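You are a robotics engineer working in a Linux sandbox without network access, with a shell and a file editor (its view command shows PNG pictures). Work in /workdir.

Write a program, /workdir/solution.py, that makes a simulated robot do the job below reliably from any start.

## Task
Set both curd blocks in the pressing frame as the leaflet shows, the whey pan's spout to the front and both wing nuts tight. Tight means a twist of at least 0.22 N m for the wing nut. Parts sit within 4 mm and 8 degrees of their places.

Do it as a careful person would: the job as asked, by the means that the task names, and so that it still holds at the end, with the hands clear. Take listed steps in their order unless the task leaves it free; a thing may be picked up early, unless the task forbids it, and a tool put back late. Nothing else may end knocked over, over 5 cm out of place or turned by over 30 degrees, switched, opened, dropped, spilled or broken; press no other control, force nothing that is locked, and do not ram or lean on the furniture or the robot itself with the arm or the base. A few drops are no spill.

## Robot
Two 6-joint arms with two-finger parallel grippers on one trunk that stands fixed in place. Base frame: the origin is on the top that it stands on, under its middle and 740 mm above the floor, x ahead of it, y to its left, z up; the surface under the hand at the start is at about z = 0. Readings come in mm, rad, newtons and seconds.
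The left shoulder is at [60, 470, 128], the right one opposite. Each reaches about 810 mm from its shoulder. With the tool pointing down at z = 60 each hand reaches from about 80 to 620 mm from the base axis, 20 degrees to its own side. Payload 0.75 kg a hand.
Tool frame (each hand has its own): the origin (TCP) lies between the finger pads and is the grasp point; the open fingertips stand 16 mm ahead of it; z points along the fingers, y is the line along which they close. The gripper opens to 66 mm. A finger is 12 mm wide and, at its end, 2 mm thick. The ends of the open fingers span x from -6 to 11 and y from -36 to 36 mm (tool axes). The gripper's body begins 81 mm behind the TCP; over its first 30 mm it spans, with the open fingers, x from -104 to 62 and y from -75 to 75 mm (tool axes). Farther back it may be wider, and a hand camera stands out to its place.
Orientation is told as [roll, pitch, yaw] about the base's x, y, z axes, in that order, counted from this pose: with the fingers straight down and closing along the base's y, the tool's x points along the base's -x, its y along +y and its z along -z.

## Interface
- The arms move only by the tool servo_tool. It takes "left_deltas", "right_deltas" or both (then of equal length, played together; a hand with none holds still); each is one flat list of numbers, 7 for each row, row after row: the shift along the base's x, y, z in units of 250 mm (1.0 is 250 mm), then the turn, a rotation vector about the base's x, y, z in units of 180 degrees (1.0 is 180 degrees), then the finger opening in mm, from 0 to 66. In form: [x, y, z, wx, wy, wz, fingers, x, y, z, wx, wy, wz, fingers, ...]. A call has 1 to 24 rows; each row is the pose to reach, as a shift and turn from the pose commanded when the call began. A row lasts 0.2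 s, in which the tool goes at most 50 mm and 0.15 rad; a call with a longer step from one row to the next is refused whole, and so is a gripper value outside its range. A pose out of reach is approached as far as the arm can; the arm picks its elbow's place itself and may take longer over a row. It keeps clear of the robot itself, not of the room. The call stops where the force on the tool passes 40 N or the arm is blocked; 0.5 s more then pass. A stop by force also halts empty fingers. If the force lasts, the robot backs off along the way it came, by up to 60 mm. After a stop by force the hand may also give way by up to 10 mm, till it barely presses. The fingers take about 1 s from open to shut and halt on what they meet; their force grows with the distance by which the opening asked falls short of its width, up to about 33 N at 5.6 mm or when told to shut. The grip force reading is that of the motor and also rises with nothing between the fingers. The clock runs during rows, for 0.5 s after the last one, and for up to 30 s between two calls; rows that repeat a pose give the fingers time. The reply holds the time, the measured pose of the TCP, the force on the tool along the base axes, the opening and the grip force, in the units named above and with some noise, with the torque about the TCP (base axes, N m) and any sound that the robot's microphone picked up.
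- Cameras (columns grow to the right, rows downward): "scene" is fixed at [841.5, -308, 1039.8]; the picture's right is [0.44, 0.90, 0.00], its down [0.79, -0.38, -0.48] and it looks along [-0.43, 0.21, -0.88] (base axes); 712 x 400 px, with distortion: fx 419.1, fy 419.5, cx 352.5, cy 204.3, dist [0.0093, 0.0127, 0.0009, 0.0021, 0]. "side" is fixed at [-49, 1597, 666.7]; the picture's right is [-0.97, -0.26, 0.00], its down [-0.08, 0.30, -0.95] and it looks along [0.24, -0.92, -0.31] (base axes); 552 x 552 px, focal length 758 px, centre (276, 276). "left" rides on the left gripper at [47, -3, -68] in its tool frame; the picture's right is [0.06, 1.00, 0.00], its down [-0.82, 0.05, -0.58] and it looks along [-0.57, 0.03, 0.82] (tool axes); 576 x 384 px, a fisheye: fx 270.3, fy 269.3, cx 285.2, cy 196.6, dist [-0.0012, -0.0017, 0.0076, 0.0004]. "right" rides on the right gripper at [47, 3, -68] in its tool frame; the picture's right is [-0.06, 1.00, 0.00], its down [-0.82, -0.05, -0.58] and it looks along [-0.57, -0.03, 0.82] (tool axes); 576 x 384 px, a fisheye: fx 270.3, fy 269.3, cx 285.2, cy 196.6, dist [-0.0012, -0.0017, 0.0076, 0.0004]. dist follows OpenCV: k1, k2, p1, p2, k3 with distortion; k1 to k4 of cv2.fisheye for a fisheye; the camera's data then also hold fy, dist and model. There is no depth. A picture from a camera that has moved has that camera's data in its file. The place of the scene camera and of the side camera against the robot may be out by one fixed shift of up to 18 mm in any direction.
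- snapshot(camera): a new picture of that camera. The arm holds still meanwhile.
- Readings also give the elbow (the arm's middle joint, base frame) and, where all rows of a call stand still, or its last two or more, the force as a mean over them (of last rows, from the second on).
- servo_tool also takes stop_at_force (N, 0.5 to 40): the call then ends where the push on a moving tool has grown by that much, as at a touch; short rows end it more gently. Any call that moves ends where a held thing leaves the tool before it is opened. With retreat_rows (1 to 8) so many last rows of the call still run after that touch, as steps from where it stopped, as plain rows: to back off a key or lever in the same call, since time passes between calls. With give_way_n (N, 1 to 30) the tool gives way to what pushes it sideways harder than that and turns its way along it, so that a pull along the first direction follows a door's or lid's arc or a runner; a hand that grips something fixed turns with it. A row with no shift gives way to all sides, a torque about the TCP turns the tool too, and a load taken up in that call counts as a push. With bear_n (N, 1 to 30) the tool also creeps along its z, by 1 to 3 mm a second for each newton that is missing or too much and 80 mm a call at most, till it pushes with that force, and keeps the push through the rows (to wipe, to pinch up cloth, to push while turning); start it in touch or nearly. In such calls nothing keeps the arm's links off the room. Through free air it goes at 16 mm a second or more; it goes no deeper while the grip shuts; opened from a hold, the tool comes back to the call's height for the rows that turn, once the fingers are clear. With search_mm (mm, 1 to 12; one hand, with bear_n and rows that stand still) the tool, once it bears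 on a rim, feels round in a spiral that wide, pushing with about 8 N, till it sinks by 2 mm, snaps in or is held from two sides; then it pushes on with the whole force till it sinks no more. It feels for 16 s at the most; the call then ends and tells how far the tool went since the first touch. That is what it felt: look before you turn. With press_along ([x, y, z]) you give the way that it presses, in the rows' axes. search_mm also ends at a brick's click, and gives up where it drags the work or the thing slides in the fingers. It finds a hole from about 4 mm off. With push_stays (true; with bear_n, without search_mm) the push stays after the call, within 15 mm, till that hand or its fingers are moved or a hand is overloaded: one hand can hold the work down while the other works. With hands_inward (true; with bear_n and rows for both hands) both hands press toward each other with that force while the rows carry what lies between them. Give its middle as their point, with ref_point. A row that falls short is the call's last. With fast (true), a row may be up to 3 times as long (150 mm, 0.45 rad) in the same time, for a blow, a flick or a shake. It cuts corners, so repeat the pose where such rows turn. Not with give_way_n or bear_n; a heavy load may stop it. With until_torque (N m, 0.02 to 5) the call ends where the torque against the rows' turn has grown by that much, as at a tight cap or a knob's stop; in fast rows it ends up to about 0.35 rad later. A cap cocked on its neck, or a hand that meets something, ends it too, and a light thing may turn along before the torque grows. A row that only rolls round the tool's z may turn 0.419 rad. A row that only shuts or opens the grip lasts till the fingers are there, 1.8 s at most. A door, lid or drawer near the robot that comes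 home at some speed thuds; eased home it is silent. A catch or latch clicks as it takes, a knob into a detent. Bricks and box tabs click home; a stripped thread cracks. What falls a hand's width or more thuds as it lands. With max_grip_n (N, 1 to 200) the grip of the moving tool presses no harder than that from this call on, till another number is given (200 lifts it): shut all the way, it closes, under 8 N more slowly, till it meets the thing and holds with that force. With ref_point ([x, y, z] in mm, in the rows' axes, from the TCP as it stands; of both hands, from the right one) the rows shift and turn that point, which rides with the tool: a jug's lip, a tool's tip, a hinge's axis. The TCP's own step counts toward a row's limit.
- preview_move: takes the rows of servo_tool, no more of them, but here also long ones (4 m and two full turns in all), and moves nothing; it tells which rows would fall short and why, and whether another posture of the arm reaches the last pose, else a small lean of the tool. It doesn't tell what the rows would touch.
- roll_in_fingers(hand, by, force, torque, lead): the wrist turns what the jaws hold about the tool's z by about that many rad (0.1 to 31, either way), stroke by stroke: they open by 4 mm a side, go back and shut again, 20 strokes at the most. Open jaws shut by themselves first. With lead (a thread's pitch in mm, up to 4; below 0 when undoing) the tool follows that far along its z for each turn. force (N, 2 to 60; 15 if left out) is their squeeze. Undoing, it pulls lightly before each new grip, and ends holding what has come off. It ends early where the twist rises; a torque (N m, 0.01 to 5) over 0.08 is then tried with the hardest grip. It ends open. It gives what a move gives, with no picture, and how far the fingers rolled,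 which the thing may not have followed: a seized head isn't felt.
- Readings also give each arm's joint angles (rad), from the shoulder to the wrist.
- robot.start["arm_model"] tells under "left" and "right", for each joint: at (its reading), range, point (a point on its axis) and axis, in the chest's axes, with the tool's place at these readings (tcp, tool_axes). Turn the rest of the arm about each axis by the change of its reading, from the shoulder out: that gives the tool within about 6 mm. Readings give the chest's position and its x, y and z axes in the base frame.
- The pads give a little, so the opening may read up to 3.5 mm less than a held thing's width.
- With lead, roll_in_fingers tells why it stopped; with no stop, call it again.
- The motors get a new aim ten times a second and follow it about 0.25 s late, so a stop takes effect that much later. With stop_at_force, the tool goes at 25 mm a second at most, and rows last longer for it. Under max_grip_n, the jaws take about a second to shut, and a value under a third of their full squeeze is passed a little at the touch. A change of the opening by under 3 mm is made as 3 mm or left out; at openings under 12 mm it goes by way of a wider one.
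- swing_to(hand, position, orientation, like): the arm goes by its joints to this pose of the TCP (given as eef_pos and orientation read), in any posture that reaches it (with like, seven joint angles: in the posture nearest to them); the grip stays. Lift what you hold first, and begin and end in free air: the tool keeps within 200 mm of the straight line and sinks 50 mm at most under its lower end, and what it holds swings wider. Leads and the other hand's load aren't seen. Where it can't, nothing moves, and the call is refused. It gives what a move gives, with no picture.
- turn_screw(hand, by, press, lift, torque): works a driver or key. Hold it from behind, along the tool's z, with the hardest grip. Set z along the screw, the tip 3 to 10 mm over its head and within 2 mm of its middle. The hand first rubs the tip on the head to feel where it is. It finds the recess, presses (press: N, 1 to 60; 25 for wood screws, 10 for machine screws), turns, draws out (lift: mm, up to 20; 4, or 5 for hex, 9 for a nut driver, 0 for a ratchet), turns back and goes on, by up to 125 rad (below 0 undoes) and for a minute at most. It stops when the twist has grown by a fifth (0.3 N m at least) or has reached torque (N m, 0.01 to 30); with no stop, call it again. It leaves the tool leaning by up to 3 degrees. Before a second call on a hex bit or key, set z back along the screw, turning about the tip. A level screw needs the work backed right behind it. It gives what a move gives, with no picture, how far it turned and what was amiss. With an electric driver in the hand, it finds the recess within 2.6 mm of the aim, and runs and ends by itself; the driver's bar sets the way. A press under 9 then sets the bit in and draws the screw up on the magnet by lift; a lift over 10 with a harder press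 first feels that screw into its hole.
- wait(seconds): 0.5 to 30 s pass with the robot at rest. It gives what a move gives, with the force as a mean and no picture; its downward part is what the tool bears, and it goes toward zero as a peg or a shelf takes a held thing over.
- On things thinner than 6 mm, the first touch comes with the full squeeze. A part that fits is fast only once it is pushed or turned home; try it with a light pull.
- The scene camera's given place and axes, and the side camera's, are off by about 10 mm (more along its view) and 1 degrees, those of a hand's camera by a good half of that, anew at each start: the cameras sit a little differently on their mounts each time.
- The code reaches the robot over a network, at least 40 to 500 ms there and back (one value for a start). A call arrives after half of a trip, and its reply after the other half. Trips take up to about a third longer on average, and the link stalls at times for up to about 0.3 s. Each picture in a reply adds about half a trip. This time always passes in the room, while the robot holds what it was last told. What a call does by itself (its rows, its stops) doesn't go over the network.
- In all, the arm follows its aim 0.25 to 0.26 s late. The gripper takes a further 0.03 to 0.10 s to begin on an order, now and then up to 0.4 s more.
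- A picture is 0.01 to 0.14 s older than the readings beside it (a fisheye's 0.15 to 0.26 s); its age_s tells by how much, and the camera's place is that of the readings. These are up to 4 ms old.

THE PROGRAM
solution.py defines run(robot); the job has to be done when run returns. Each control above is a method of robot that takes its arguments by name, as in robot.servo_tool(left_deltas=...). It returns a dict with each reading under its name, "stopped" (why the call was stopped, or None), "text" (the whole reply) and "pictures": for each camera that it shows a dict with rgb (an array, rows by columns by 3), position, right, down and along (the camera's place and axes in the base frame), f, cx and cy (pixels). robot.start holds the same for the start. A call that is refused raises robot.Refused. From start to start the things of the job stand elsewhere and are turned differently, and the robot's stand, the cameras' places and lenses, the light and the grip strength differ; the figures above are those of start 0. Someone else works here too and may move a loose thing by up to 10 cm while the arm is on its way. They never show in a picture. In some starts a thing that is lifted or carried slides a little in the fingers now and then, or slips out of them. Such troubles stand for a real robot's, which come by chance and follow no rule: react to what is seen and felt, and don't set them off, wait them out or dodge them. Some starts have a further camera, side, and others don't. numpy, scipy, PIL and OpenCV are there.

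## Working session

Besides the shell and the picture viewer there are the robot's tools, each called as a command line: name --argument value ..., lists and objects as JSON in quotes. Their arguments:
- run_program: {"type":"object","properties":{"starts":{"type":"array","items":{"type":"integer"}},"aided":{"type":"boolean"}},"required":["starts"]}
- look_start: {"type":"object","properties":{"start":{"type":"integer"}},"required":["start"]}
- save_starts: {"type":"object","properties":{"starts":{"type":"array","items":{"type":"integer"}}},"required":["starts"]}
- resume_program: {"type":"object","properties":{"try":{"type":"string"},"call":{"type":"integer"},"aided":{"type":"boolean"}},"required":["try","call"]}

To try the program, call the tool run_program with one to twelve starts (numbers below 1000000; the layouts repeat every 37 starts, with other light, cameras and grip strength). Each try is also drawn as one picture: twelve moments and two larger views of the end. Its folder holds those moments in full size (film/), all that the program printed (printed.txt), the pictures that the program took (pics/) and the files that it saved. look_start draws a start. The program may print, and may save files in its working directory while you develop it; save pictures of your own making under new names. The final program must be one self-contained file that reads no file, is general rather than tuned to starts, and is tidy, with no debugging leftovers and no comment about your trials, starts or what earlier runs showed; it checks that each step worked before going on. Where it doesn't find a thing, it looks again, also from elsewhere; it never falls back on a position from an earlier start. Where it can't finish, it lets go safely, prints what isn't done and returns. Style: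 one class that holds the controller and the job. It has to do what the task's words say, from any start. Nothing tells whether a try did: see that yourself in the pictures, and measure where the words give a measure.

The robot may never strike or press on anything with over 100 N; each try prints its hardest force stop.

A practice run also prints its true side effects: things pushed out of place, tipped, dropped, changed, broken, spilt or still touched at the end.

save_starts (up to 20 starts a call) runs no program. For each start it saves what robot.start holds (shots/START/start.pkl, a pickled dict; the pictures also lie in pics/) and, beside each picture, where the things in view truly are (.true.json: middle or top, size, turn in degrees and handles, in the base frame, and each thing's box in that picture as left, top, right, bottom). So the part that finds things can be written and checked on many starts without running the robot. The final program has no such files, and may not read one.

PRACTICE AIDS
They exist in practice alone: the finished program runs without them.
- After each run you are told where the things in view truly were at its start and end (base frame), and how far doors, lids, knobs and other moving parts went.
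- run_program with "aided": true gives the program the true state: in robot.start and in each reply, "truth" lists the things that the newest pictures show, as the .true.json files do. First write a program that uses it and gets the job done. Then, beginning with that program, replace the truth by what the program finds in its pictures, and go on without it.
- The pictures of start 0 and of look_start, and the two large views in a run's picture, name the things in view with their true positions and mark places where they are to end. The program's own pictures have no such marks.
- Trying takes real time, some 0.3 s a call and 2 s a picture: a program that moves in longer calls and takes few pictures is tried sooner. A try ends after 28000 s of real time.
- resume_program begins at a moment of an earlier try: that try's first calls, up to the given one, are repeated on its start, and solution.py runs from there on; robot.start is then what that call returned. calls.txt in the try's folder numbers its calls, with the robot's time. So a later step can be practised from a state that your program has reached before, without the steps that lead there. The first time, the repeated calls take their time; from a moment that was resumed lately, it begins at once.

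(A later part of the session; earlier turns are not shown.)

```bash
cd /workdir; ls; ls src dev; wc -l src/*.py; cat dev/build.py
```

```text
dev
pics
runs
shots
solution.py
src
start0
tmp
dev:
armerr.py
ba.py
base.py
build.py
common.py
e1.py
e2.py
edit.py
ev.sh
ex1.py
ex10.py
ex11.py
ex12.py
ex13.py
ex14.py
ex15.py
ex16.py
ex17.py
ex2.py
ex3.py
ex4.py
ex5.py
ex6.py
ex7.py
ex8.py
ex9.py
fing.py
fit0.py
fr.py
frames.json
fric.py
geo.py
gmm.py
kin0.py
lab.py
lay.py
look.py
rec.py
rp.py
sheet.py
sol.py
t1.py
t10.py
t11.py
t12.py
t13.py
t14.py
t15.py
t16.py
t17.py
t18.py
t19.py
t2.py
t20.py
t21.py
t22.py
t23.py
t24.py
t25.py
t26.py
t27.py
t28.py
t29.py
t3.py
t30.py
t31.py
t32.py
t33.py
t34.py
t35.py
t36.py
t37.py
t38.py
t39.py
t4.py
t40.py
t41.py
t42.py
t43.py
t44.py
t45.py
t46.py
t47.py
t48.py
t49.py
t5.py
t50.py
t51.py
t52.py
t53.py
t54.py
t55.py
t56.py
t57.py
t58.py
t59.py
t6.py
t60.py
t61.py
t62.py
t63.py
t64.py
t65.py
t66.py
t67.py
t68.py
t69.py
t7.py
t70.py
t71.py
t72.py
t73.py
t8.py
t9.py
tile.py
tr.sh
up1.py
up2.py
viz.py

src:
1_helpers.py
2_models.py
3_sight.py
4_motion.py
5_plan.py
6_skills.py
7_nuts.py
8_job.py
9_run.py
   257 src/1_helpers.py
   374 src/2_models.py
   592 src/3_sight.py
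   129 src/4_motion.py
   242 src/5_plan.py
   342 src/6_skills.py
    77 src/7_nuts.py
   149 src/8_job.py
     4 src/9_run.py
  2166 total
# python build.py            -> dev/sol.py
# python build.py final      -> solution.py (clean)
# python build.py rec ex5 [more] [@run:call]  -> solution.py with hooks (and a checkpoint to resume from)
import glob,sys,pickle,base64,zlib
src=''.join(open(f).read() for f in sorted(glob.glob('/workdir/src/[0-9]_*.py')))
open('/workdir/dev/sol.py','w').write(src)
if len(sys.argv)>1:
    extra=''
    for a in sys.argv[1:]:
        if a[0]=='@':
            run,call=a[1:].split(':');pts=pickle.load(open(glob.glob(f'/workdir/runs/{run}*/notes.pkl')[0],'rb'))[1]
            extra+='\nRESUME=(%d,%r)\n'%(int(call),base64.b64encode(zlib.compress(pts[int(call)])))
        elif a!='final': extra+='\n\n'+open('/workdir/dev/'+a+'.py').read()
    open('/workdir/solution.py','w').write(src+extra)
```

```bash
cd /workdir; cat src/1_helpers.py src/2_models.py
```

```text
"""Sets two curd blocks in the cheese pressing frame, as its leaflet shows.

The hand cameras match the outlines of the parts against solid models. One Kalman filter
holds the poses of all parts together with the errors of the arms and of the camera mounts.
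Each part is taken with a grip planned against those models, lined up over its seat by sight,
lowered, let go and checked. Lengths are in mm, angles in rad.
"""
import contextlib
import itertools
from types import SimpleNamespace as Record

import cv2
import numpy as np
from scipy.spatial import ConvexHull
from scipy.spatial.transform import Rotation

# ---------------------------------------------------------------- rigid motions

X_AXIS, Y_AXIS, Z_AXIS = np.eye(3)


def pose(position=(0, 0, 0), rotation=np.eye(3)):
    result = np.eye(4)
    result[:3, :3], result[:3, 3] = rotation, position
    return result


def shift(x=0.0, y=0.0, z=0.0):
    return pose((x, y, z))


def turn(axis, angle=1.0):
    return pose(rotation=cv2.Rodrigues(np.asarray(axis, float) * angle)[0])


def inverse(frame):
    return pose(-frame[:3, 3] @ frame[:3, :3], frame[:3, :3].T)


def carry(frame, points):
    return points @ frame[:3, :3].T + frame[:3, 3]


def nudged(frame, change):
    """The frame shifted by change[:3] and turned about its own origin by change[3:]."""
    return pose(frame[:3, 3] + change[:3], turn(change[3:])[:3, :3] @ frame[:3, :3])


def difference(goal, frame):
    """The change that nudges frame onto goal."""
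    spin = Rotation.from_matrix(goal[:3, :3] @ frame[:3, :3].T).as_rotvec()
    return np.r_[goal[:3, 3] - frame[:3, 3], spin]


def steps_between(start, goal, distance, angle):
    """Poses along the straight way from start to goal, at most so far apart."""
    change = difference(goal, start)
    count = int(max(np.linalg.norm(change[:3]) / distance, np.linalg.norm(change[3:]) / angle)) + 1
    return [nudged(start, change * (k + 1) / count) for k in range(count)]


def cross_matrix(v):
    return np.array([[0, -v[2], v[1]], [v[2], 0, -v[0]], [-v[1], v[0], 0]])


def unit(v):
    return v / (np.linalg.norm(v, axis=-1, keepdims=True) + 1e-12)


def heading(frame):
    return np.arctan2(frame[1, 0] - frame[0, 1], frame[0, 0] + frame[1, 1])


def lean(frame):
    return np.arccos(np.clip(frame[2, 2], -1, 1))


def wrapped(angle, period=2 * np.pi):
    return (angle + period / 2) % period - period / 2


# ---------------------------------------------------------------- solids

TABLE, WOOD, STEEL, BLUE, WHITE, CREAM, RED, BLACK, BRASS, SHINY, OTHER = range(11)


def bounded(points, **fields):
    middle = (points.min(0) + points.max(0)) / 2
    size = np.linalg.norm(points - middle, axis=1).max()
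    return Record(points=points, middle=middle, size=size, **fields)


def hull(points, material):
    """A convex solid, with its faces as planes and its edges with the two faces at each."""
    points = np.array(points, float)
    shell = ConvexHull(points)
    ends, faces = [], []
    for i, neighbours in enumerate(shell.neighbors):
        for corner, j in enumerate(neighbours):
            if j > i and shell.equations[i, :3] @ shell.equations[j, :3] < 0.9999:
                ends.append(points[np.delete(shell.simplices[i], corner)])
                faces.append(shell.equations[[i, j]])
    return bounded(points, material=material, radius=None, ends=np.array(ends),
                   faces=np.array(faces), planes=np.unique(shell.equations.round(6), axis=0))


def box(xs, ys, zs, material, bevel=0.0):
    corners = np.array(list(itertools.product(xs, ys, zs)), float)
    inward = np.sign(corners.mean(0) - corners) * bevel
    return hull(np.vstack([corners + inward * keep for keep in 1 - np.eye(3)]), material)


def tube(radius, zs, material, bore=0.0, at=(0, 0)):
    """An upright cylinder, hollow if it has a bore."""
    angles = np.arange(12) * np.pi / 6
    rim = at + radius * np.c_[np.cos(angles), np.sin(angles)]
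    points = np.vstack([np.c_[rim, np.full(12, z)] for z in zs])
    return bounded(points, material=material, radius=radius, bore=bore, zs=zs,
                   at=np.array(at, float))


def chamfered(radius, zs, material, bevel, at=(0, 0)):
    return [tube(radius, (zs[0] + bevel, zs[1] - bevel), material, at=at),
            tube(radius - bevel, zs, material, at=at)]


def shape(solids, ragged=0.0, distinct=np.inf, **fields):
    """A body of several solids, whose upper and lower edges may be uneven by ragged. Its outline
    stands out against the background up to the height distinct."""
    points = np.vstack([solid.points for solid in solids])
    return bounded(points, solids=solids, ragged=ragged, distinct=distinct, **fields)


def circle_span(radius, start, rays):
    a, b = (rays[:, :2] ** 2).sum(1) + 1e-12, rays[:, :2] @ start
    square = b * b - a * (start @ start - radius ** 2)
    root = np.sqrt(np.maximum(square, 0))
    return np.where(square > 0, (-b - root) / a, 1e9), np.where(square > 0, (root - b) / a, -1e9)


def ray_span(solid, eye, rays):
    """Where each ray enters and leaves the solid; it misses if it leaves first."""
    if solid.radius is None:
        slope = rays @ solid.planes[:, :3].T + 1e-12
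        reach = -(solid.planes[:, :3] @ eye + solid.planes[:, 3]) / slope
        return np.where(slope < 0, reach, -1e9).max(1), np.where(slope > 0, reach, 1e9).min(1)
    caps = (np.array(solid.zs)[:, None] - eye[2]) / (rays[:, 2] + 1e-12)
    enter, leave = circle_span(solid.radius, eye[:2] - solid.at, rays)
    enter, leave = np.maximum(enter, caps.min(0)), np.minimum(leave, caps.max(0))
    if solid.bore:
        near, far = circle_span(solid.bore, eye[:2] - solid.at, rays)
        enter = np.where((near <= enter) & (enter <= far), far, enter)
    return enter, leave


def aimed_at(ball, eye, rays):
    way = ball.middle - eye
    square = way @ way - ball.size ** 2
    return np.nonzero(rays @ way > (np.sqrt(square) if square > 0 else -1e9))[0]


def cast(eye, rays, bodies):
    """For each ray the material that it meets first, and which of the (shape, pose) bodies."""
    depth = eye[2] / np.maximum(-rays[:, 2], 1e-6)
    material, owner = np.full(len(rays), TABLE), np.full(len(rays), -1)
    for number, (form, frame) in enumerate(bodies):
        start, ways = carry(inverse(frame), eye), rays @ frame[:3, :3]
        near = aimed_at(form, start, ways)
        ways = ways[near]
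        for solid in form.solids if len(near) else ():
            some = aimed_at(solid, start, ways)
            if len(some):
                enter, leave = ray_span(solid, start, ways[some])
                hit = (0 < enter) & (enter < leave) & (enter < depth[near[some]])
                which = near[some[hit]]
                depth[which], material[which], owner[which] = enter[hit], solid.material, number
    return material, owner


def silhouette(solid, eye, spacing):
    """Points on the solid's outline as seen from eye, with tangents and outward directions."""
    pieces, lines = [], []
    if solid.radius is None:
        front = solid.faces[..., :3] @ eye + solid.faces[..., 3] > 0
        edge = front[:, 0] != front[:, 1]
        lines = list(zip(solid.ends[edge], solid.faces[edge, :, :3].sum(1)))
    else:
        for radius, sign in ((solid.radius, 1), (solid.bore, -1))[:2 if solid.bore else 1]:
            angles = np.linspace(0, 2 * np.pi, max(8, int(6.3 * radius / spacing)), False)
            out = np.c_[np.cos(angles), np.sin(angles), 0 * angles]
            for z, cap in zip(solid.zs, (-Z_AXIS, Z_AXIS)):
                points = np.r_[solid.at, z] + radius * out
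                edge = (sign * ((eye - points) * out).sum(1) > 0) != ((eye - points) @ cap > 0)
                along = out[edge][:, [1, 0, 2]] * (-1, 1, 0)
                pieces.append(np.c_[points[edge], along, sign * out[edge] + cap])
        way = eye[:2] - solid.at
        for side in (-1, 1) if np.hypot(*way) > solid.radius else ():
            angle = np.arctan2(way[1], way[0]) + side * np.arccos(solid.radius / np.hypot(*way))
            out = np.array([np.cos(angle), np.sin(angle), 0])
            lines.append((np.array([(*solid.at, z) for z in solid.zs]) + solid.radius * out, out))
    for (first, last), out in lines:
        length = np.linalg.norm(last - first)
        count = int(length / spacing + 0.6)
        piece = np.empty((count, 9))
        piece[:, :3] = first + (last - first) * (np.arange(count)[:, None] + 0.5) / max(count, 1)
        piece[:, 3:6], piece[:, 6:] = (last - first) / length, out
        pieces.append(piece)
    return np.vstack(pieces + [np.empty((0, 9))])


def solid_distance(solid, points):
    """How far the points are outside the solid; a little too small beside its corners."""
    if solid.radius is None:
        return (points @ solid.planes[:, :3].T + solid.planes[:, 3]).max(1)
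    radial = np.hypot(points[:, 0] - solid.at[0], points[:, 1] - solid.at[1])
    side = np.maximum(radial - solid.radius, solid.bore - radial if solid.bore else -1e9)
    return np.maximum(side, np.maximum(solid.zs[0] - points[:, 2], points[:, 2] - solid.zs[1]))


def obstacles(bodies):
    """The solids of the (shape, pose) bodies, each with the box that holds it."""
    parts = [(solid, frame) for form, frame in bodies for solid in form.solids]
    corners = [carry(frame, solid.points) for solid, frame in parts]
    return Record(parts=[(solid, inverse(frame)) for solid, frame in parts],
                  low=np.array([points.min(0) for points in corners]) - 2,
                  high=np.array([points.max(0) for points in corners]) + 2)


def clearance(points, around, enough):
    """The least distance of the points from the obstacles around, at most enough."""
    planes = np.ascontiguousarray(points.T)
    gaps = np.maximum(around.low - planes.max(1), planes.min(1) - around.high).max(1)
    for index in np.argsort(gaps):
        if gaps[index] >= enough:
            break
        low, high = around.low[index, :, None], around.high[index, :, None]
        near = np.maximum(low - planes, planes - high).max(0) < enough
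        if near.any():
            solid, view = around.parts[index]
            enough = min(enough, solid_distance(solid, carry(view, points[near])).min())
    return enough


def skin(solids, spacing):
    """Points spread over the surfaces of the solids."""
    points = []
    for solid in solids:
        low, high = solid.points.min(0), solid.points.max(0)
        axes = [np.linspace(a, b, int((b - a) / spacing) + 2) for a, b in zip(low, high)]
        grid = np.stack(np.meshgrid(*axes), -1).reshape(-1, 3)
        depth = solid_distance(solid, grid)
        points += [grid[(depth < 0.01) & (depth > -spacing * 0.7)], solid.points]
        for first, last in solid.ends if solid.radius is None else ():
            points.append(np.linspace(first, last, int(np.linalg.norm(last - first) / spacing) + 2))
    return np.unique(np.vstack(points).round(1), axis=0)


# ---------------------------------------------------------------- the things on the table

SIDES = (-1, 1)
STUD_Y, SHOULDER_Z, BAR_TOP, STUD_TOP = 108.0, 136.5, 154.5, 167.0
RING_Y = 48.0
WING = ((9, 2.5), (18.5, 7), (25, 17.7), (23, 24.5), (15, 25), (8, 13))

# Each part has its origin under its middle, with y along its length. Its outline repeats after
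# a turn by period, which is 0 for round parts.
SHAPES = {
    'frame': shape(
        [box((-60, 60), (-135, 135), (0, 20), WOOD, 2)]
        + [tube(radius, zs, SHINY, at=(0, side * STUD_Y)) for side in SIDES
           for radius, zs in ((8, (20, SHOULDER_Z)), (4.9, (SHOULDER_Z, STUD_TOP - 1.5)),
                              (4.2, (STUD_TOP - 1.5, STUD_TOP)))]
        + [tube(3, (20, 29), SHINY, at=(a * x, b * y))
           for x, y in ((46, 60), (24, 94)) for a in SIDES for b in SIDES],
        count=1, period=np.pi),
    'leaflet': shape(
        [box((-93, 96), (-210, 210), (0, 3), WHITE),
         hull([(x, side * 210, z) for side in SIDES
               for x, z in ((-96, 2), (-93, 0), (93, 265), (96, 263))], WHITE),
         hull([(x, side * 130, z) for side in SIDES
               for x, z in ((-90, 0), (85, 245), (85, 0))], OTHER)],
        distinct=70, count=1, period=2 * np.pi),
    'pan': shape(
        [box((-39, 39), (-87, 87), (0, 4), STEEL), box((39, 41), (-89, 89), (0, 18), STEEL),
         box((-75, -39), (-9, 9), (0, 2), STEEL)]
        + [box(xs, (side * y0, side * y1), (0, top), STEEL) for side in SIDES
           for xs, y0, y1, top in (((-39, 39), 87, 89, 18), ((-41, -39), 9, 89, 18),
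                                   ((-75, -41), 9, 11, 11))],
        count=1, period=2 * np.pi),
    'bar': shape(
        [box((-18, 18), (-128, 128), (0, 18), WOOD, 1)]
        + [tube(6, (-0.05, 18.05), OTHER, at=(0, side * STUD_Y)) for side in SIDES],
        count=1, period=np.pi),
    'guide': shape(
        [tube(37, (0, 9), BLUE, 31, (0, side * RING_Y)) for side in SIDES]
        + [box((-12, 12), (-16, 16), (0, 9), BLUE), box((-15, 15), (-5.3, 5.3), (9, 30), BLUE)],
        count=1, period=np.pi),
    'mould': shape([tube(29.5, (0, 66), WHITE, 27), tube(27, (0, 4), WHITE)], count=2, period=0),
    'curd': shape(chamfered(24.5, (0, 46), CREAM, 2), count=2, period=0),
    'follower': shape([tube(25, (0, 12), BLUE)] + chamfered(9.5, (9, 36), BLUE, 1),
                      count=2, period=0),
    'spring': shape([tube(14, (4, 37.5), RED, 11)], ragged=2.0, count=2, period=0),
    'pad': shape([tube(17, (8, 18), BLACK), tube(10, (0, 8), BLACK)], count=2, period=0),
    'nut': shape(
        [tube(radius, (0, top), BRASS, 5.5) for radius, top in ((9, 13.5), (10, 6.8), (11.1, 1.5))]
        + [hull([(x, side * y, z) for x in (-2.4, 2.4) for y, z in WING], BRASS) for side in SIDES],
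        count=2, period=np.pi),
}
TABLE_TOP = ((-40, -650), (780, 650))

# How each part is handled. A grip is a point of the part, the direction along which the fingers
# close, counted from its y, and its width there. Rims are the heights over its place at which the
# part may catch on its way down, with so much play to the side. It is let go at the height drop.
# A nut is threaded with its first two grips only; the others serve to move it to a handier place.
ACROSS = np.pi / 2
HANDLING = {kind: Record(grips=grips, force=force, sag=sag, rims=rims, drop=drop, play=play)
            for kind, grips, force, sag, rims, drop, play in (
    ('pan', [((40, 0, 11), side * ACROSS, 2) for side in SIDES], 200, 0.010, [9], 0, 2),
    ('guide', [((0, 0, 19), 0, 10.6), ((0, 0, 19), ACROSS, 30)], 20, 0.001, [14], 0, 2),
    ('mould', [((0, 0, 50), 0, 59)], 12, 0.001, [9], 0, 1.5),
    ('curd', [((0, 0, 42), 0, 49)], 4, 0.003, [62], 31, 2.5),
    ('follower', [((0, 0, 29), 0, 19)], 15, 0.001, [16], 1.5, 2),
    ('spring', [((0, 0, 28), 0, 28)], 12, 0.001, [24], 2, 1.5),
    ('pad', [((0, 0, 13), 0, 34)], 12, 0.001, [8], 1, 1),
    ('bar', [((0, 0, 10), ACROSS, 36)], 200, 0.004, [30.5, 19], 1, 1),
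    ('nut', [((0, 0, 10), ACROSS + side * np.pi / 8, 18.6) for side in SIDES]
     + [((0, 17, 17), side * ACROSS, 4.8) for side in SIDES]
     + [((0, 0, 18), 0, 49)], 25, 0.001, [3], -1.2, 1.3))}
SKINS = {kind: skin(SHAPES[kind].solids, 8) for kind in HANDLING}
SOLES = {kind: points[points[:, 2] < points[:, 2].min() + 2] * (1, 1, 0)
         for kind, points in SKINS.items()}

# For parts that can topple: the angles about their y at which they then rest, and the height
# and the width at which they are gripped along their y to be stood up again.
TOPPLING = {kind: Record(rests=np.radians(rests), height=height, width=width)
            for kind, rests, height, width in (
    ('mould', [90], 33, 59), ('curd', [90], 23, 49), ('follower', [123], 6, 50),
    ('spring', [90], 20, 28), ('pad', [49, 90, 180], 13, 34), ('nut', [122], 19, 49))}


def on_table(spots):
    return np.all((spots > TABLE_TOP[0]) & (spots < TABLE_TOP[1]), -1)


def squeezed_curd(opening):
    """A curd block as it looks between fingers that are so far apart."""
    angles = np.arange(32) * np.pi / 16
    oval = np.c_[np.cos(angles), np.sin(angles) * min((opening + 1) / 49, 1)]
    rims = [np.c_[radius * oval, np.full(32, z)]
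            for radius, z in ((22.5, 0), (24.5, 2), (24.5, 44), (22.5, 46))]
    return shape([hull(np.vstack(rims), CREAM)], period=0)


def resting(kind, angle):
    """The pose of a part that lies on the table at this angle, its middle over the origin."""
    frame = turn(Y_AXIS, angle) @ shift(*-SHAPES[kind].middle)
    return shift(z=-carry(frame, SHAPES[kind].points)[:, 2].min()) @ frame


def raised(angle):
    """The angle at which a toppled part is put down next: upright, or a quarter turn nearer."""
    return angle - np.sign(angle) * ACROSS if abs(angle) > 1.66 else 0.0


def toppled(frame):
    return lean(frame) > 0.4


def on_its_side(frame):
    return np.sin(lean(frame)) > 0.4


# ---------------------------------------------------------------- the robot

SHOULDERS = {'left': (60, 470, 128), 'right': (60, -470, 128)}
JOINT_SIGNS = {'left': (-1, 1, 1, -1, 1, -1), 'right': (1, 1, 1, 1, 1, 1)}
LINKS = ((0, 0, 0), (0, 0, 0), (59.55, 0, 300), (0, 0, 300), (0, 0, 0), (0, 0, 0))
JOINT_AXES = (Z_AXIS, Y_AXIS, Y_AXIS, Z_AXIS, Y_AXIS, Z_AXIS)
WRIST_TO_TOOL = 199.8
JOINT_RANGE = np.array([(-2.6, 2.6), (-1.7, 1.2), (0.42, 3.0), (-1.3, 1.3), (0.35, 2.16),
                        (-3.0, 3.0)])
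DOWNWARD = turn(Y_AXIS, np.pi)
FULL_OPENING = 66.0
FIXTURES = shape([tube(40, (0, 80), OTHER, at=(20, 0)), tube(22, (80, 900), OTHER, at=(20, 0))]
                 + [tube(radius, (0, top), OTHER, at=SHOULDERS[side][:2]) for side in SHOULDERS
                    for radius, top in ((100, 12), (65, 170))])
# The robot refuses to bring a hand nearer than this to the foot of its arm.
NO_GO = {side: tube(115, (0, 88), OTHER, at=SHOULDERS[side][:2]) for side in SHOULDERS}

# The fingers, with y counted outward from the gripping face, and the rest of the hand.
FINGER_SECTIONS = ((16, -1, 9.2, 0, 1.5), (-30, -16.6, 18.2, 4, 20.7), (-50, -25, 26, 5, 30))
FINGERS = {side: shape(
    [hull([(x, side * y, z) for z, x0, x1, y0, y1 in FINGER_SECTIONS
           for x in (x0, x1) for y in (y0, y1)], OTHER),
     box((-26, 28), (side * 1, side * 32), (-76, -44), OTHER, 4)]) for side in SIDES}
FINGER_EDGES = (((-0.8, -0.2, 15.6), (9.2, 0, 16), 1, 8),
                ((-0.8, -0.2, 15.6), (-16.6, 3.96, -30), -1, 24),
                ((9.2, 0.28, 16), (15.5, 14.6, -16.2), 1, 18))
PALM = shape([box(*spans, OTHER) for spans in (
    ((-112, -55), (-27, 27), (-145, -98)), ((-55, -30), (-20, 20), (-142, -120)),
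    ((-30, 30), (-20, 20), (-145, -75)), ((-24, 24), (-77, 77), (-103, -74)),
    ((30, 70), (-14, 14), (-102, -70)), ((-36, 36), (-36, 36), (-236, -145)))])
FINGER_SKINS = {side: skin(FINGERS[side].solids, 7) for side in SIDES}
PALM_SKIN = skin(PALM.solids, 14)
LIMB = shape([box((-28, 28), (-32, 32), (-300, 0), OTHER)])
FOREARM_SKIN = skin(LIMB.solids, 28)
PAD_MIDDLE = np.array([3.5, 0, 10])
LONGEST_REACH = 596.0

# A joint turns only once its motor's aim leads it by its sag, plus or minus its friction. These
# are the first guesses of both, the doubt about them, and the scatter from move to move.
LEADS = np.array([(0, 3), (-19, 16), (-6, 7), (0, 1.7), (0, 3.8), (0, 2)]) * 1e-3
LEAD_DOUBT = np.array([(0.5, 1.2), (7, 5), (3, 2), (0.5, 0.7), (1.5, 1.5), (0.5, 0.7)]) * 1e-3
LEAD_SCATTER = np.array([2, 3, 4, 2.5, 4, 3]) * 1e-3


def finger_points(opening):
    return np.vstack([FINGER_SKINS[side] + (0, side * opening / 2, 0) for side in SIDES])


def ways_to_hold(kind, holds, spare=15):
    """Poses of the tool in the part's axes, leaning about the line along which it closes."""
    grips, own = [], obstacles([(SHAPES[kind], np.eye(4))])
    for number, (point, angle, width) in enumerate(holds):
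        opening = min(width + spare, FULL_OPENING)
        hand = np.vstack([PALM_SKIN, finger_points(opening)])
        for tilt in np.radians(np.arange(-48, 49, 8)):
            tool = (shift(*point) @ turn(Z_AXIS, angle) @ turn(Y_AXIS, tilt) @ DOWNWARD
                    @ shift(*-PAD_MIDDLE))
            for rise in range(5):
                if clearance(carry(shift(z=rise) @ tool, hand), own, 2) > 0.9:
                    grips.append(Record(tool=shift(z=rise) @ tool, width=width, opening=opening,
                                        axial=not tilt and number < 2, give=5 * (kind == 'curd'),
                                        cost=0.6 * abs(tilt) + 1.2 * tilt ** 2 + 0.1 * number))
                    break
    return sorted(grips, key=lambda grip: grip.cost)


def ways_to_right(kind):
    """Poses of the tool in the axes of a toppled part, from all round its y."""
    width, point = TOPPLING[kind].width, shift(z=TOPPLING[kind].height)
    return [Record(tool=point @ turn(Y_AXIS, tilt) @ DOWNWARD @ shift(*-PAD_MIDDLE - back * Z_AXIS),
                   width=width, opening=min(width + 15, FULL_OPENING), cost=0.1 * back,
                   give=5 * (kind == 'curd'))
            for back in (0, 2, 5) for tilt in np.radians(np.arange(-180, 180, 9))]


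GRIPS = {kind: ways_to_hold(kind, HANDLING[kind].grips) for kind in HANDLING}
DRAGGING_GRIPS = ways_to_hold('bar', [((0, side * y, 16), ACROSS, 36)
                                      for y in (80, 118) for side in SIDES], spare=8)
RIGHTING_GRIPS = {kind: ways_to_right(kind) for kind in TOPPLING}


def chain(side, joints):
    """The frame of each link, and last that of the tool."""
    frames = [pose(SHOULDERS[side])]
    for link, axis, angle in zip(LINKS, JOINT_AXES, joints):
        frames.append(frames[-1] @ pose(link) @ turn(axis, angle))
    return frames[1:] + [frames[-1] @ shift(z=WRIST_TO_TOOL)]


def joint_twists(frames):
    """What a turn of each joint does to the tool, as columns (motion at the origin, turn)."""
    axes = np.array([frame[:3, :3] @ axis for frame, axis in zip(frames, JOINT_AXES)])
    return np.c_[np.cross([frame[:3, 3] for frame in frames[:6]], axes), axes].T


def solve_joints(side, tool):
    """The joint angles for a pose of the tool, with the arm stretched if it is out of reach."""
    wrist = tool[:3, 3] - WRIST_TO_TOOL * tool[:3, 2] - SHOULDERS[side]
    upper, fore = np.hypot(LINKS[2][0], LINKS[2][2]), LINKS[3][2]
    kink, waist = np.arctan2(LINKS[2][0], LINKS[2][2]), np.arctan2(wrist[1], wrist[0])
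    bend = np.arccos(np.clip((wrist @ wrist - upper ** 2 - fore ** 2) / (2 * upper * fore), -1, 1))
    pitch = (np.arctan2(np.hypot(wrist[0], wrist[1]), wrist[2])
             - np.arctan2(fore * np.sin(bend), upper + fore * np.cos(bend)))
    rest = (turn(Z_AXIS, waist) @ turn(Y_AXIS, pitch + bend)).T @ tool
    return np.array([waist, pitch - kink, bend + kink, np.arctan2(rest[1, 2], rest[0, 2]),
                     lean(rest), np.arctan2(rest[2, 1], -rest[2, 0])])


def joint_loads(side, joints):
    """For each joint the factors on its sag and on its friction in this posture."""
    reach = np.linalg.norm(chain(side, joints)[4][:2, 3] - SHOULDERS[side][:2])
    factors = np.ones((6, 2))
    factors[1] = (reach - 60) / 340, (reach + 120) / 520
    return factors


def reachable(side, frame, grip=np.eye(4)):
    """The frame, leaning outward if the arm cannot otherwise have its tool at this grip on it."""
    for _ in range(6):
        tool = frame @ grip
        wrist = tool[:3, 3] - WRIST_TO_TOOL * tool[:3, 2] - SHOULDERS[side]
        angle = max((np.linalg.norm(wrist) - LONGEST_REACH) / WRIST_TO_TOOL,
                    solve_joints(side, tool)[4] - 2.08)
        if angle < 0.001:
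            break
        frame = nudged(frame, np.r_[0, 0, 0, unit(np.cross(tool[:3, 2], wrist)) * min(angle, 0.3)])
    return frame


def nearest_posture(side, frame, grip=np.eye(4)):
    joints = solve_joints(side, reachable(side, frame, grip) @ grip)
    return np.clip(joints, JOINT_RANGE[:, 0] + 0.05, JOINT_RANGE[:, 1] - 0.05)


def within_range(joints, margin=0.0):
    return bool(np.all((joints > JOINT_RANGE[:, 0] + margin)
                       & (joints < JOINT_RANGE[:, 1] - margin)))


# ---------------------------------------------------------------- pictures

# Material and weight, then mean and spread of log brightness, log red/green and log blue/green,
# all counted from the colour of the table.
COLOURS = (
    (TABLE, .65, (-.1, 0, 0), (.2, .026, .03)),
    (TABLE, .25, (.12, .03, .03), (.15, .028, .03)),
    (TABLE, .1, (-.6, -.02, -.03), (.3, .035, .045)),
    (WOOD, .2, (-.6, .33, -.35), (.28, .04, .07)),
    (WOOD, .45, (.14, .29, -.2), (.2, .035, .05)),
    (WOOD, .35, (.3, .23, -.13), (.15, .055, .045)),
    (STEEL, .25, (-.6, .09, .08), (.35, .035, .04)),
    (STEEL, .75, (.08, .1, .115), (.22, .025, .027)),
    (BLUE, .6, (-.38, -.39, .62), (.3, .09, .07)),
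    (BLUE, .4, (-.07, -.23, .5), (.22, .09, .08)),
    (WHITE, .2, (-.35, .11, .08), (.3, .028, .035)),
    (WHITE, .8, (.3, .11, .1), (.19, .028, .035)),
    (CREAM, .45, (.2, .14, -.04), (.25, .028, .04)),
    (CREAM, .55, (.56, .11, .11), (.14, .03, .065)),
    (RED, .7, (-.6, .97, .04), (.25, .12, .06)),
    (RED, .3, (-.45, .7, .06), (.2, .17, .06)),
    (BLACK, .4, (-1.1, .11, .12), (.35, .045, .05)),
    (BLACK, .6, (-.4, .12, .14), (.24, .026, .028)),
    (BRASS, .5, (-.97, .28, -.99), (.33, .07, .22)),
    (BRASS, .5, (-.24, .23, -.53), (.3, .065, .2)),
    (SHINY, 1, (-.35, .1, .05), (.55, .07, .1)),
)
ANY_COLOUR = 3.0
IMAGE_CIRCLE = 281
CELL = 4


def project(lens, points):
    """The fisheye's pixels for points in the camera's axes."""
    radial = np.hypot(points[..., 0], points[..., 1]) + 1e-9
    angle = np.arctan2(radial, points[..., 2])
    square = np.minimum(angle ** 2, 2.0)
    scale = angle * (1 + square * np.polyval(lens['dist'][3::-1], square)) / radial
    return points[..., :2] * scale[..., None] * (lens['f'], lens['fy']) + (lens['cx'], lens['cy'])


def pixel_rays(lens, pixels):
    focal = np.array([lens['f'], lens['fy']])
    plane = (pixels - (lens['cx'], lens['cy'])) / focal
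    for _ in range(3):
        angle = np.linalg.norm(plane, axis=-1, keepdims=True) + 1e-9
        rays = np.concatenate([plane * np.sin(angle) / angle, np.cos(angle)], -1)
        plane = plane + (pixels - project(lens, rays)) / focal
    return rays


def camera_frame(picture):
    left, _, right = np.linalg.svd(np.array([picture[k] for k in ('right', 'down', 'along')]).T)
    return pose(picture['position'], left @ right)


def colour_features(rgb):
    logs = np.log(cv2.GaussianBlur(rgb.astype(np.float32), (0, 0), 0.7) + 4)
    return np.dstack([logs.mean(2), logs[..., 0] - logs[..., 1], logs[..., 2] - logs[..., 1]])


def likelihoods(features):
    """For each material how likely each pixel's colour is."""
    result = np.zeros((OTHER + 1,) + features.shape[:2], np.float32)
    planes = np.ascontiguousarray(np.moveaxis(features, 2, 0), np.float32)
    for material, weight, mean, spread in COLOURS:
        square = sum(np.square((plane - m) / s) for plane, m, s in zip(planes, mean, spread))
        result[material] += float(weight / np.prod(spread)) / np.square(np.square(1 + square / 5))
    result[OTHER] = ANY_COLOUR
    return result


def contrast(shot, first, second, pixels):
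    """From 1 where the pixels show the first material to -1 where they show the second."""
    column, row = np.rint(np.moveaxis(pixels, -1, 0)).astype(int)
    height, width = shot.image.shape[:2]
    row, column = np.clip(row, 0, height - 1), np.clip(column, 0, width - 1)
    first, second = shot.likely[first, row, column], shot.likely[second, row, column]
    return (first - second) / (first + second + ANY_COLOUR)


def in_view(shot, pixels):
    """Which pixels lie in the picture and are not covered by the fingers."""
    column, row = (np.moveaxis(pixels, -1, 0) // CELL).astype(int)
    height, width = shot.open.shape
    return shot.open[np.clip(row, 0, height - 1), np.clip(column, 0, width - 1)]


def sharp_edges(shot, pixels, normals, by_hue):
    """How far along each normal the nearest steep change of colour lies, to a part of a pixel.
    Where by_hue is set, changes between shades of grey do not count."""
    steps = np.arange(-3.5, 3.6, 0.5)
    where = (pixels[:, None] + normals[:, None] * steps[:, None]).astype(np.float32)
    colours = cv2.remap(shot.image, where, None, cv2.INTER_LINEAR, borderMode=cv2.BORDER_REPLICATE)
    change = colours[:, 11] - colours[:, 3]
    change = unit(change - np.outer(change @ shot.grey * by_hue, shot.grey))
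    slope = ((colours[:, 2:] - colours[:, :-2]) * change[:, None]).sum(2)
    peak = slope[:, 3:10].argmax(1) + 3
    window = peak[:, None] + np.arange(-3, 4)
    slope = np.take_along_axis(slope, window, 1)
    weight = np.maximum(slope - 0.5 * slope[:, 3:4], 0) + 1e-6
    return (weight * steps[window + 1]).sum(1) / weight.sum(1)


def match_edges(shot, outline, reach):
    """Seeks, along each normal of the outline, the step from its inner to its outer material."""
    steps = np.arange(-reach - 3, reach + 4)
    where = outline.pixels[:, None] + outline.normals[:, None] * steps[:, None]
    sign = contrast(shot, outline.inner[:, None], outline.outer[:, None], where)
    band = sign[:, :-2] + sign[:, 1:-1] + sign[:, 2:]
    score, steps = (band[:, :-4] - band[:, 4:]) / 6, steps[3:-3]
    best = (score * np.exp(-0.25 * (steps / reach) ** 2)).argmax(1)
    outline.score = score[np.arange(len(best)), best]
    rough = outline.pixels + outline.normals * steps[best, None]
    pair = np.sort([outline.inner, outline.outer], 0)
    by_hue = (pair[0] < STEEL) & (pair[1] == STEEL) | (pair[0] == BLUE) & (pair[1] == WHITE)
    fine = sharp_edges(shot, rough, outline.normals, by_hue)
    outline.found = rough + outline.normals * fine[:, None]
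```

```bash
cd /workdir; sed -n 1,330p src/3_sight.py
```

```text
# ---------------------------------------------------------------- the controller

JOINT_ERROR = np.array([0.02, 0.01, 0.01, 0.05, 0.04, 0.05])
JOINT_SLACK = np.array([0.0015, 0.0015, 0.0015, 0.004, 0.004, 0.004])
MOUNT_ERROR = np.array([3.5, 3.5, 6, 0.008, 0.008, 0.008])
ROW_UNITS = np.array([250, 250, 250, np.pi, np.pi, np.pi])

# Where a hand looks round from: azimuth and radius from its shoulder, and roll.
OUTLOOKS = ((0.45, 330, 0), (-0.2, 300, 0), (0.5, 170, 0), (1.3, 280, 0), (0.9, 360, 0))
MORE_OUTLOOKS = ((1.9, 170, 0), (0.65, 400, 0.6), (0.1, 400, -0.5), (-0.6, 190, 0),
                 (1.1, 170, -0.5))
TALLEST_PART = 68.0

# To count as found, the large things must show this share of their outline, with so many points
# on it, and so much of that must fit.
PROOF = {'frame': (0.45, 60, 0.72), 'leaflet': (0.5, 55, 0.86)}
PACES = (12, 36, 14)
APPROACH = 30.0
RELAY_COST, LEAN_COST = 1.5, 25.0

# Where a part is offered to its seat, one try after another, in units of its play.
OFFERS = 0.8 * np.array([(0, 0), (0, 0), (1, 0), (-1, 0), (0, 1), (0, -1)])

# A filled mould that stands farther than this from its place is pushed back.
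OFF_CENTRE = 1.2

# The bar's holes catch on the studs; it is jiggled so far to each side while it rests there.
JIGGLE = 4.5

# A nut is turned by its wings, with the fingers half open like a fork. They turn freely by
# FORK_PLAY from square across the wings, and the wrist turns up to STROKE_END either way.
FORK_OPENING, FORK_PLAY, STROKE_END = 28.0, 0.75, 2.3
FORK = shift(z=24) @ turn(Z_AXIS, ACROSS) @ DOWNWARD
PITCH = 1.5
TIGHT_TWIST = 0.5


class Slipped(Exception):
    """The held thing has left the fingers."""


class Stuck(Exception):
    """The job cannot go on."""


class CurdPress:
    """Sees, plans, moves the arms and does the job."""

    def __init__(self, robot):
        self.robot = robot
        blocks = (slice(first, first + 6) for first in itertools.count(0, 6))
        self.things = [Record(kind=kind, shape=form, block=next(blocks), base=None, parent=None,
                              trust=-1, fallen=False, upset=False, tight=False, votes=0,
                              failures=[])
                       for kind, form in SHAPES.items() for _ in range(form.count)]
        self.frame, self.leaflet, self.pan = self.things[:3]
        self.installed = []
        self.arms = [Record(kind='arm', side=side, offset=next(blocks), slack=next(blocks),
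                            camera=Record(kind='camera', block=next(blocks)), joints=None,
                            table_colour=None, fingers=FULL_OPENING, load=None, calibrated=False,
                            adrift=True)
                     for side in SHOULDERS]
        size = next(blocks).start
        self.state, self.doubt = np.zeros(size), np.zeros((size, size))
        self.take_readings(robot.start)
        for arm in self.arms:
            picture = robot.start['pictures'][arm.side]
            height, width = picture['rgb'].shape[:2]
            cells = np.stack(np.mgrid[:height:CELL, :width:CELL][::-1], -1) + (CELL - 1) / 2
            arm.rays = pixel_rays(picture, cells).reshape(-1, 3)
            arm.lit = np.linalg.norm(cells - (width / 2, height / 2), axis=2) < IMAGE_CIRCLE
            arm.mount = inverse(arm.reading) @ camera_frame(picture)
            axes = np.kron(np.eye(2), arm.mount[:3, :3])
            self.admit(arm.camera, arm.mount, arm, axes * MOUNT_ERROR)
            self.doubt[arm.offset, arm.offset] = np.diag(JOINT_ERROR ** 2)
            self.doubt[arm.slack, arm.slack] = np.diag(JOINT_SLACK ** 2)
            arm.aim, arm.leads = arm.reading, LEADS.copy()
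            arm.lead_doubt = LEAD_DOUBT[:, None] ** 2 * np.eye(2)

    # ------------------------------------------------------------ the estimate

    def take_readings(self, reply):
        for arm in self.arms:
            joints = np.delete(reply[arm.side + '_joint angles'], 2) * JOINT_SIGNS[arm.side]
            if arm.joints is not None:
                self.loosen_arm(arm, np.abs(joints - arm.joints).sum())
            rotation = Rotation.from_euler('xyz', reply[arm.side + '_orientation']).as_matrix()
            arm.reading = pose(reply[arm.side + '_eef_pos'], rotation) @ DOWNWARD
            arm.joints, arm.opening = joints, reply[arm.side + '_grip_width']
            arm.force = np.array(reply[arm.side + '_wrist_force'])
            arm.torque = np.array(reply[arm.side + '_torque'])

    def loosen_arm(self, arm, travel):
        """The play of the joints is forgotten as the arm moves."""
        kept = np.exp(-travel)
        self.state[arm.slack] *= kept
        self.doubt[arm.slack] *= kept
        self.doubt[:, arm.slack] *= kept
        self.doubt[arm.slack, arm.slack] += np.diag(JOINT_SLACK ** 2 * (1 - kept ** 2))

    def loosen_waist(self, arm):
        """Allows for an error of the arm's first joint, which would turn all that it has seen."""
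        way = np.zeros(len(self.state))
        way[arm.offset.start] = JOINT_ERROR[0]
        for thing in self.known():
            lever = self.pose_of(thing)[:3, 3] - SHOULDERS[arm.side]
            way[thing.block] = np.r_[np.cross(Z_AXIS, lever), Z_AXIS] * JOINT_ERROR[0]
        self.doubt += np.outer(way, way)

    def admit(self, thing, base, parent, spread):
        """Starts the estimate of a thing anew, at the pose base in its parent's axes."""
        thing.base, thing.parent = base, parent
        self.state[thing.block] = self.doubt[thing.block] = self.doubt[:, thing.block] = 0
        self.loosen(thing, spread)

    def loosen(self, thing, spread):
        """Adds doubt: six standard deviations, or a matrix with one likely change a column."""
        spread = np.diag(spread) if np.ndim(spread) == 1 else spread
        self.doubt[thing.block, thing.block] += spread @ spread.T

    def drift(self, thing, distance, angle):
        """Allows that the thing has slid and turned by about so much on what it rests on."""
        turns = thing.shape.period or on_its_side(thing.base)
        self.loosen(thing, (distance, distance, 0, 0, 0, angle if turns else 0))

    def hand_over(self, thing, parent):
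        """From now on the thing rides with another parent; what is known of it is kept."""
        motion = self.influence(thing) - self.influence(parent)
        thing.base = inverse(self.pose_of(parent)) @ self.pose_of(thing)
        thing.parent, self.state[thing.block] = parent, 0
        change = np.eye(len(self.state))
        change[thing.block] = np.linalg.solve(self.influence(thing)[:, thing.block], motion)
        self.doubt = change @ self.doubt @ change.T

    def known(self):
        return [thing for thing in self.things if thing.base is not None]

    def joint_errors(self, arm):
        return self.state[arm.offset] + self.state[arm.slack]

    def pose_of(self, item):
        """The true pose of a tool, a camera or a thing."""
        if item is None:
            return np.eye(4)
        if item.kind == 'arm':
            rest = inverse(chain(item.side, item.joints)[-1]) @ item.reading
            return chain(item.side, item.joints + self.joint_errors(item))[-1] @ rest
        return self.pose_of(item.parent) @ self.local_pose(item)

    def local_pose(self, thing):
        return nudged(thing.base, self.state[thing.block])

    def influence(self, item):
        """How each number of the state moves the item, as (motion at the origin, turn)."""
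        result = np.zeros((6, len(self.state)))
        if item is not None and item.kind == 'arm':
            frames = chain(item.side, item.joints + self.joint_errors(item))
            result[:, item.offset] = result[:, item.slack] = joint_twists(frames)
        elif item is not None:
            result, parent = self.influence(item.parent), self.pose_of(item.parent)
            block = np.kron(np.eye(2), parent[:3, :3])
            origin = carry(parent, self.local_pose(item)[:3, 3])
            block[:3, 3:] = cross_matrix(origin) @ block[3:, 3:]
            result[:, item.block] = block
        return result

    def other(self, arm):
        return self.arms[arm is self.arms[0]]

    def posture(self, arm):
        """The true joint angles."""
        return solve_joints(arm.side, arm.reading) + self.joint_errors(arm)

    def bodies(self, arm, without=None):
        """All that stands around this arm, as (shape, pose): the things, then the robot."""
        other = self.other(arm)
        links = chain(other.side, self.posture(other))
        return ([(thing.shape, self.pose_of(thing))
                 for thing in self.known() if thing is not without]
                + [(FINGERS[side], links[6] @ shift(y=side * other.opening / 2)) for side in SIDES]
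                + [(PALM, links[6]), (LIMB, links[3]), (LIMB, links[1] @ shift(z=300)),
                   (FIXTURES, np.eye(4))])

    # ------------------------------------------------------------ sight

    def take_picture(self, arm):
        picture = self.robot.snapshot(camera=arm.side)['pictures'][arm.side]
        self.loosen_arm(arm, 0.03)
        if arm.load and arm.load.kind == 'curd':
            arm.load.shape = squeezed_curd(arm.opening)
        shot = Record(arm=arm, lens=picture, image=picture['rgb'].astype(np.float32))
        self.mask_fingers(shot)
        features = colour_features(picture['rgb'])
        bare = self.free_cells(shot, 0)[0]
        if bare.sum() > 400 or arm.table_colour is None:
            arm.table_colour = np.median(features[CELL // 2::CELL, CELL // 2::CELL][bare], 0)
        shot.likely = likelihoods(features - arm.table_colour)
        shot.grey = unit(np.exp([arm.table_colour[1] + 0.1, 0, arm.table_colour[2] + 0.11]))
        return shot

    def cell_owners(self, shot, bodies):
        camera = self.pose_of(shot.arm.camera)
        owner = cast(camera[:3, 3], shot.arm.rays @ camera[:3, :3].T, bodies)[1]
        return owner.reshape(shot.arm.lit.shape)

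    def free_cells(self, shot, height, without=None):
        """Which cells of the picture look onto the table past all that is known, and for each
        cell the place and the distance at which it meets this height."""
        taken = (self.cell_owners(shot, self.bodies(shot.arm, without)) >= 0).astype(np.uint8)
        camera = self.pose_of(shot.arm.camera)
        rays = (shot.arm.rays @ camera[:3, :3].T).reshape(*taken.shape, 3)
        depth = (camera[2, 3] - height) / np.maximum(-rays[..., 2], 1e-3)
        spots = camera[:2, 3] + rays[..., :2] * depth[..., None]
        return shot.open & (cv2.dilate(taken, np.ones((3, 3))) == 0) & on_table(spots), spots, depth

    def mask_fingers(self, shot):
        tool, half = self.pose_of(shot.arm), shot.arm.opening / 2
        fingers = [(FINGERS[side], tool @ shift(y=side * half)) for side in SIDES]
        free = (self.cell_owners(shot, fingers) < 0) & shot.arm.lit
        shot.open = cv2.erode(free.astype(np.uint8), np.ones((3, 3)), borderValue=0) > 0

    def trace(self, shot, item, samples):
        """An outline in the picture from rows of point, tangent and outward direction."""
        view = inverse(self.pose_of(shot.arm.camera)) @ self.pose_of(item)
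        points = samples[:, :3]
        pixels, along, out = (project(shot.lens, carry(view, points + 0.1 * way))
                              for way in (0, samples[:, 3:6], samples[:, 6:9]))
        normals = unit(along - pixels)[:, ::-1] * (1, -1)
        normals *= np.sign(((out - pixels) * normals).sum(1))[:, None]
        return Record(item=item, points=points, pixels=pixels, normals=normals,
                      inner=samples[:, 9].astype(int), outer=np.full(len(points), TABLE))

    @staticmethod
    def select(outline, keep):
        for name in ('points', 'pixels', 'normals', 'inner', 'outer'):
            setattr(outline, name, getattr(outline, name)[keep])

    def finger_outline(self, shot):
        rows = []
        for side, (first, last, outward, count) in itertools.product(SIDES, FINGER_EDGES):
            along = unit(np.subtract(last, first))
            out = unit(np.cross(along, np.subtract(first, shot.arm.mount[:3, 3]))) * outward
            for point in np.linspace(first, last, count + 2)[1:-1] + (0, shot.arm.opening / 2, 0):
                rows.append(np.r_[np.r_[point, along, out] * np.tile((1, side, 1), 3), BLACK])
        return self.trace(shot, shot.arm, np.array(rows))

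    def outlines(self, shot, items):
        """The outlines that the items should show, each point with the materials beside it."""
        if not items or items[0] is shot.arm:
            return [self.finger_outline(shot) for _ in items]
        camera, result = self.pose_of(shot.arm.camera), []
        for thing in items:
            eye = carry(inverse(self.pose_of(thing)), camera[:3, 3])
            spacing = max(np.linalg.norm(eye - thing.shape.middle), 70) * 4 / shot.lens['f']
            pieces = [(silhouette(solid, eye, spacing), solid.material)
                      for solid in thing.shape.solids if solid.material != OTHER]
            samples = np.vstack([np.c_[piece, np.full(len(piece), material)]
                                 for piece, material in pieces])
            outline = self.trace(shot, thing, samples[samples[:, 2] < thing.shape.distinct])
            seen = in_view(shot, outline.pixels)
            outline.share = seen.sum() / max(len(seen), 1)
            self.select(outline, seen)
            result.append(outline)
        where = np.vstack([o.pixels[:, None] + o.normals[:, None] * [[-2.2], [-.8], [.8], [2.2]]
                           for o in result])
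        rays = pixel_rays(shot.lens, where).reshape(-1, 3) @ camera[:3, :3].T
        cuts = np.cumsum([len(outline.points) for outline in result])[:-1]
        materials, owners = (np.split(a.reshape(-1, 4), cuts)
                             for a in cast(camera[:3, 3], rays, self.bodies(shot.arm)))
        numbers = [id(thing) for thing in self.known()]
        for outline, material, owner in zip(result, materials, owners):
            outline.outer = material[:, 3]
            self.select(outline, (owner[:, 1] == numbers.index(id(outline.item)))
                        & (material[:, 0] == outline.inner) & (material[:, 1] == outline.inner)
                        & (material[:, 2] == outline.outer) & (outline.outer != outline.inner)
                        & ~np.isin([outline.inner, outline.outer], (WHITE, CREAM)).all(0))
        return [outline for outline in result if len(outline.points) >= 6]

    def linearise(self, shot, outline):
        """The outline's pixels now, how they change with a relative twist, and its distances."""
        camera = self.pose_of(shot.arm.camera)
        world = carry(self.pose_of(outline.item), outline.points)
        local = carry(inverse(camera), world)
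        pixels = project(shot.lens, local)
        slopes = (project(shot.lens, local[:, None] + 0.01 * camera[:3, :3]) - pixels[:, None])
        slopes = slopes.transpose(0, 2, 1) * 100
        slopes = np.concatenate([slopes, np.cross(world[:, None], slopes)], 2)
        return pixels, slopes, np.linalg.norm(local, axis=1)

    def sweep(self, shot, outlines, doubt):
        """Tries a grid along the three widest directions of doubt and moves the estimate to the
        best fit. Gives the doubt that is left and that fit, or None if there is no need."""
        camera = self.influence(shot.arm.camera)
        slopes = np.vstack([self.linearise(shot, o)[1] @ (self.influence(o.item) - camera)
                            for o in outlines])
        columns = [np.concatenate([getattr(outline, name) for outline in outlines])
                   for name in ('pixels', 'normals', 'inner', 'outer')]
        pick = np.nonzero((columns[2] != SHINY) & (columns[3] != SHINY))[0]
        if len(pick) < 10:
            return None
        pick = pick[::len(pick) // 140 + 1]
        pixels, normals, inner, outer = (column[pick] for column in columns)
        slopes = slopes[pick].reshape(-1, len(self.state))
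        variances, modes = np.linalg.eigh(slopes @ doubt @ slopes.T)
        peaks = np.linalg.norm(modes.reshape(len(pixels), 2, -1), axis=1).max(0)
        widths = np.sqrt(np.maximum(variances, 0)) * peaks
        top = np.argsort(-widths)[:3]
        if widths[top[0]] < 2.5:
            return None
        steps = np.maximum(widths[top] * 0.28, 3.5)
        counts = np.rint(2.8 * widths[top] / steps)
        grid = np.array(list(itertools.product(*(np.arange(-n, n + 1) for n in counts)))) * steps
        grid = grid[np.linalg.norm(grid / (widths[top] + 0.1), axis=1) < 3.5]
        moved = (grid @ (modes[:, top] / peaks[top]).T).reshape(len(grid), -1, 2) + pixels
        score = 0
        for side in SIDES:
            where = moved + side * normals * (2.5 if side < 0 else 0.5 * steps[0] + 1)
            score = score + side * contrast(shot, outer, inner, where) / 4
        if outlines[0].item is not shot.arm:
            score = score * in_view(shot, moved)
        score = score.mean(1)
        best = np.argmax(score * (1 - 0.01 * ((grid / (widths[top] + 0.1)) ** 2).sum(1)))
        rows = (modes[:, top] * peaks[top]).T @ slopes
        gain = doubt @ rows.T / (widths[top] ** 2 + (0.5 * steps) ** 2)
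        self.state = self.state + gain @ grid[best] * (1 + (0.5 * steps / widths[top]).min() ** 2)
        return doubt - gain @ rows @ doubt, score[best]

    def solve(self, shot, outlines, prior, tolerance):
        """One step of the Kalman update from matched edges; gives the doubt that is left."""
        camera = self.influence(shot.arm.camera)
```

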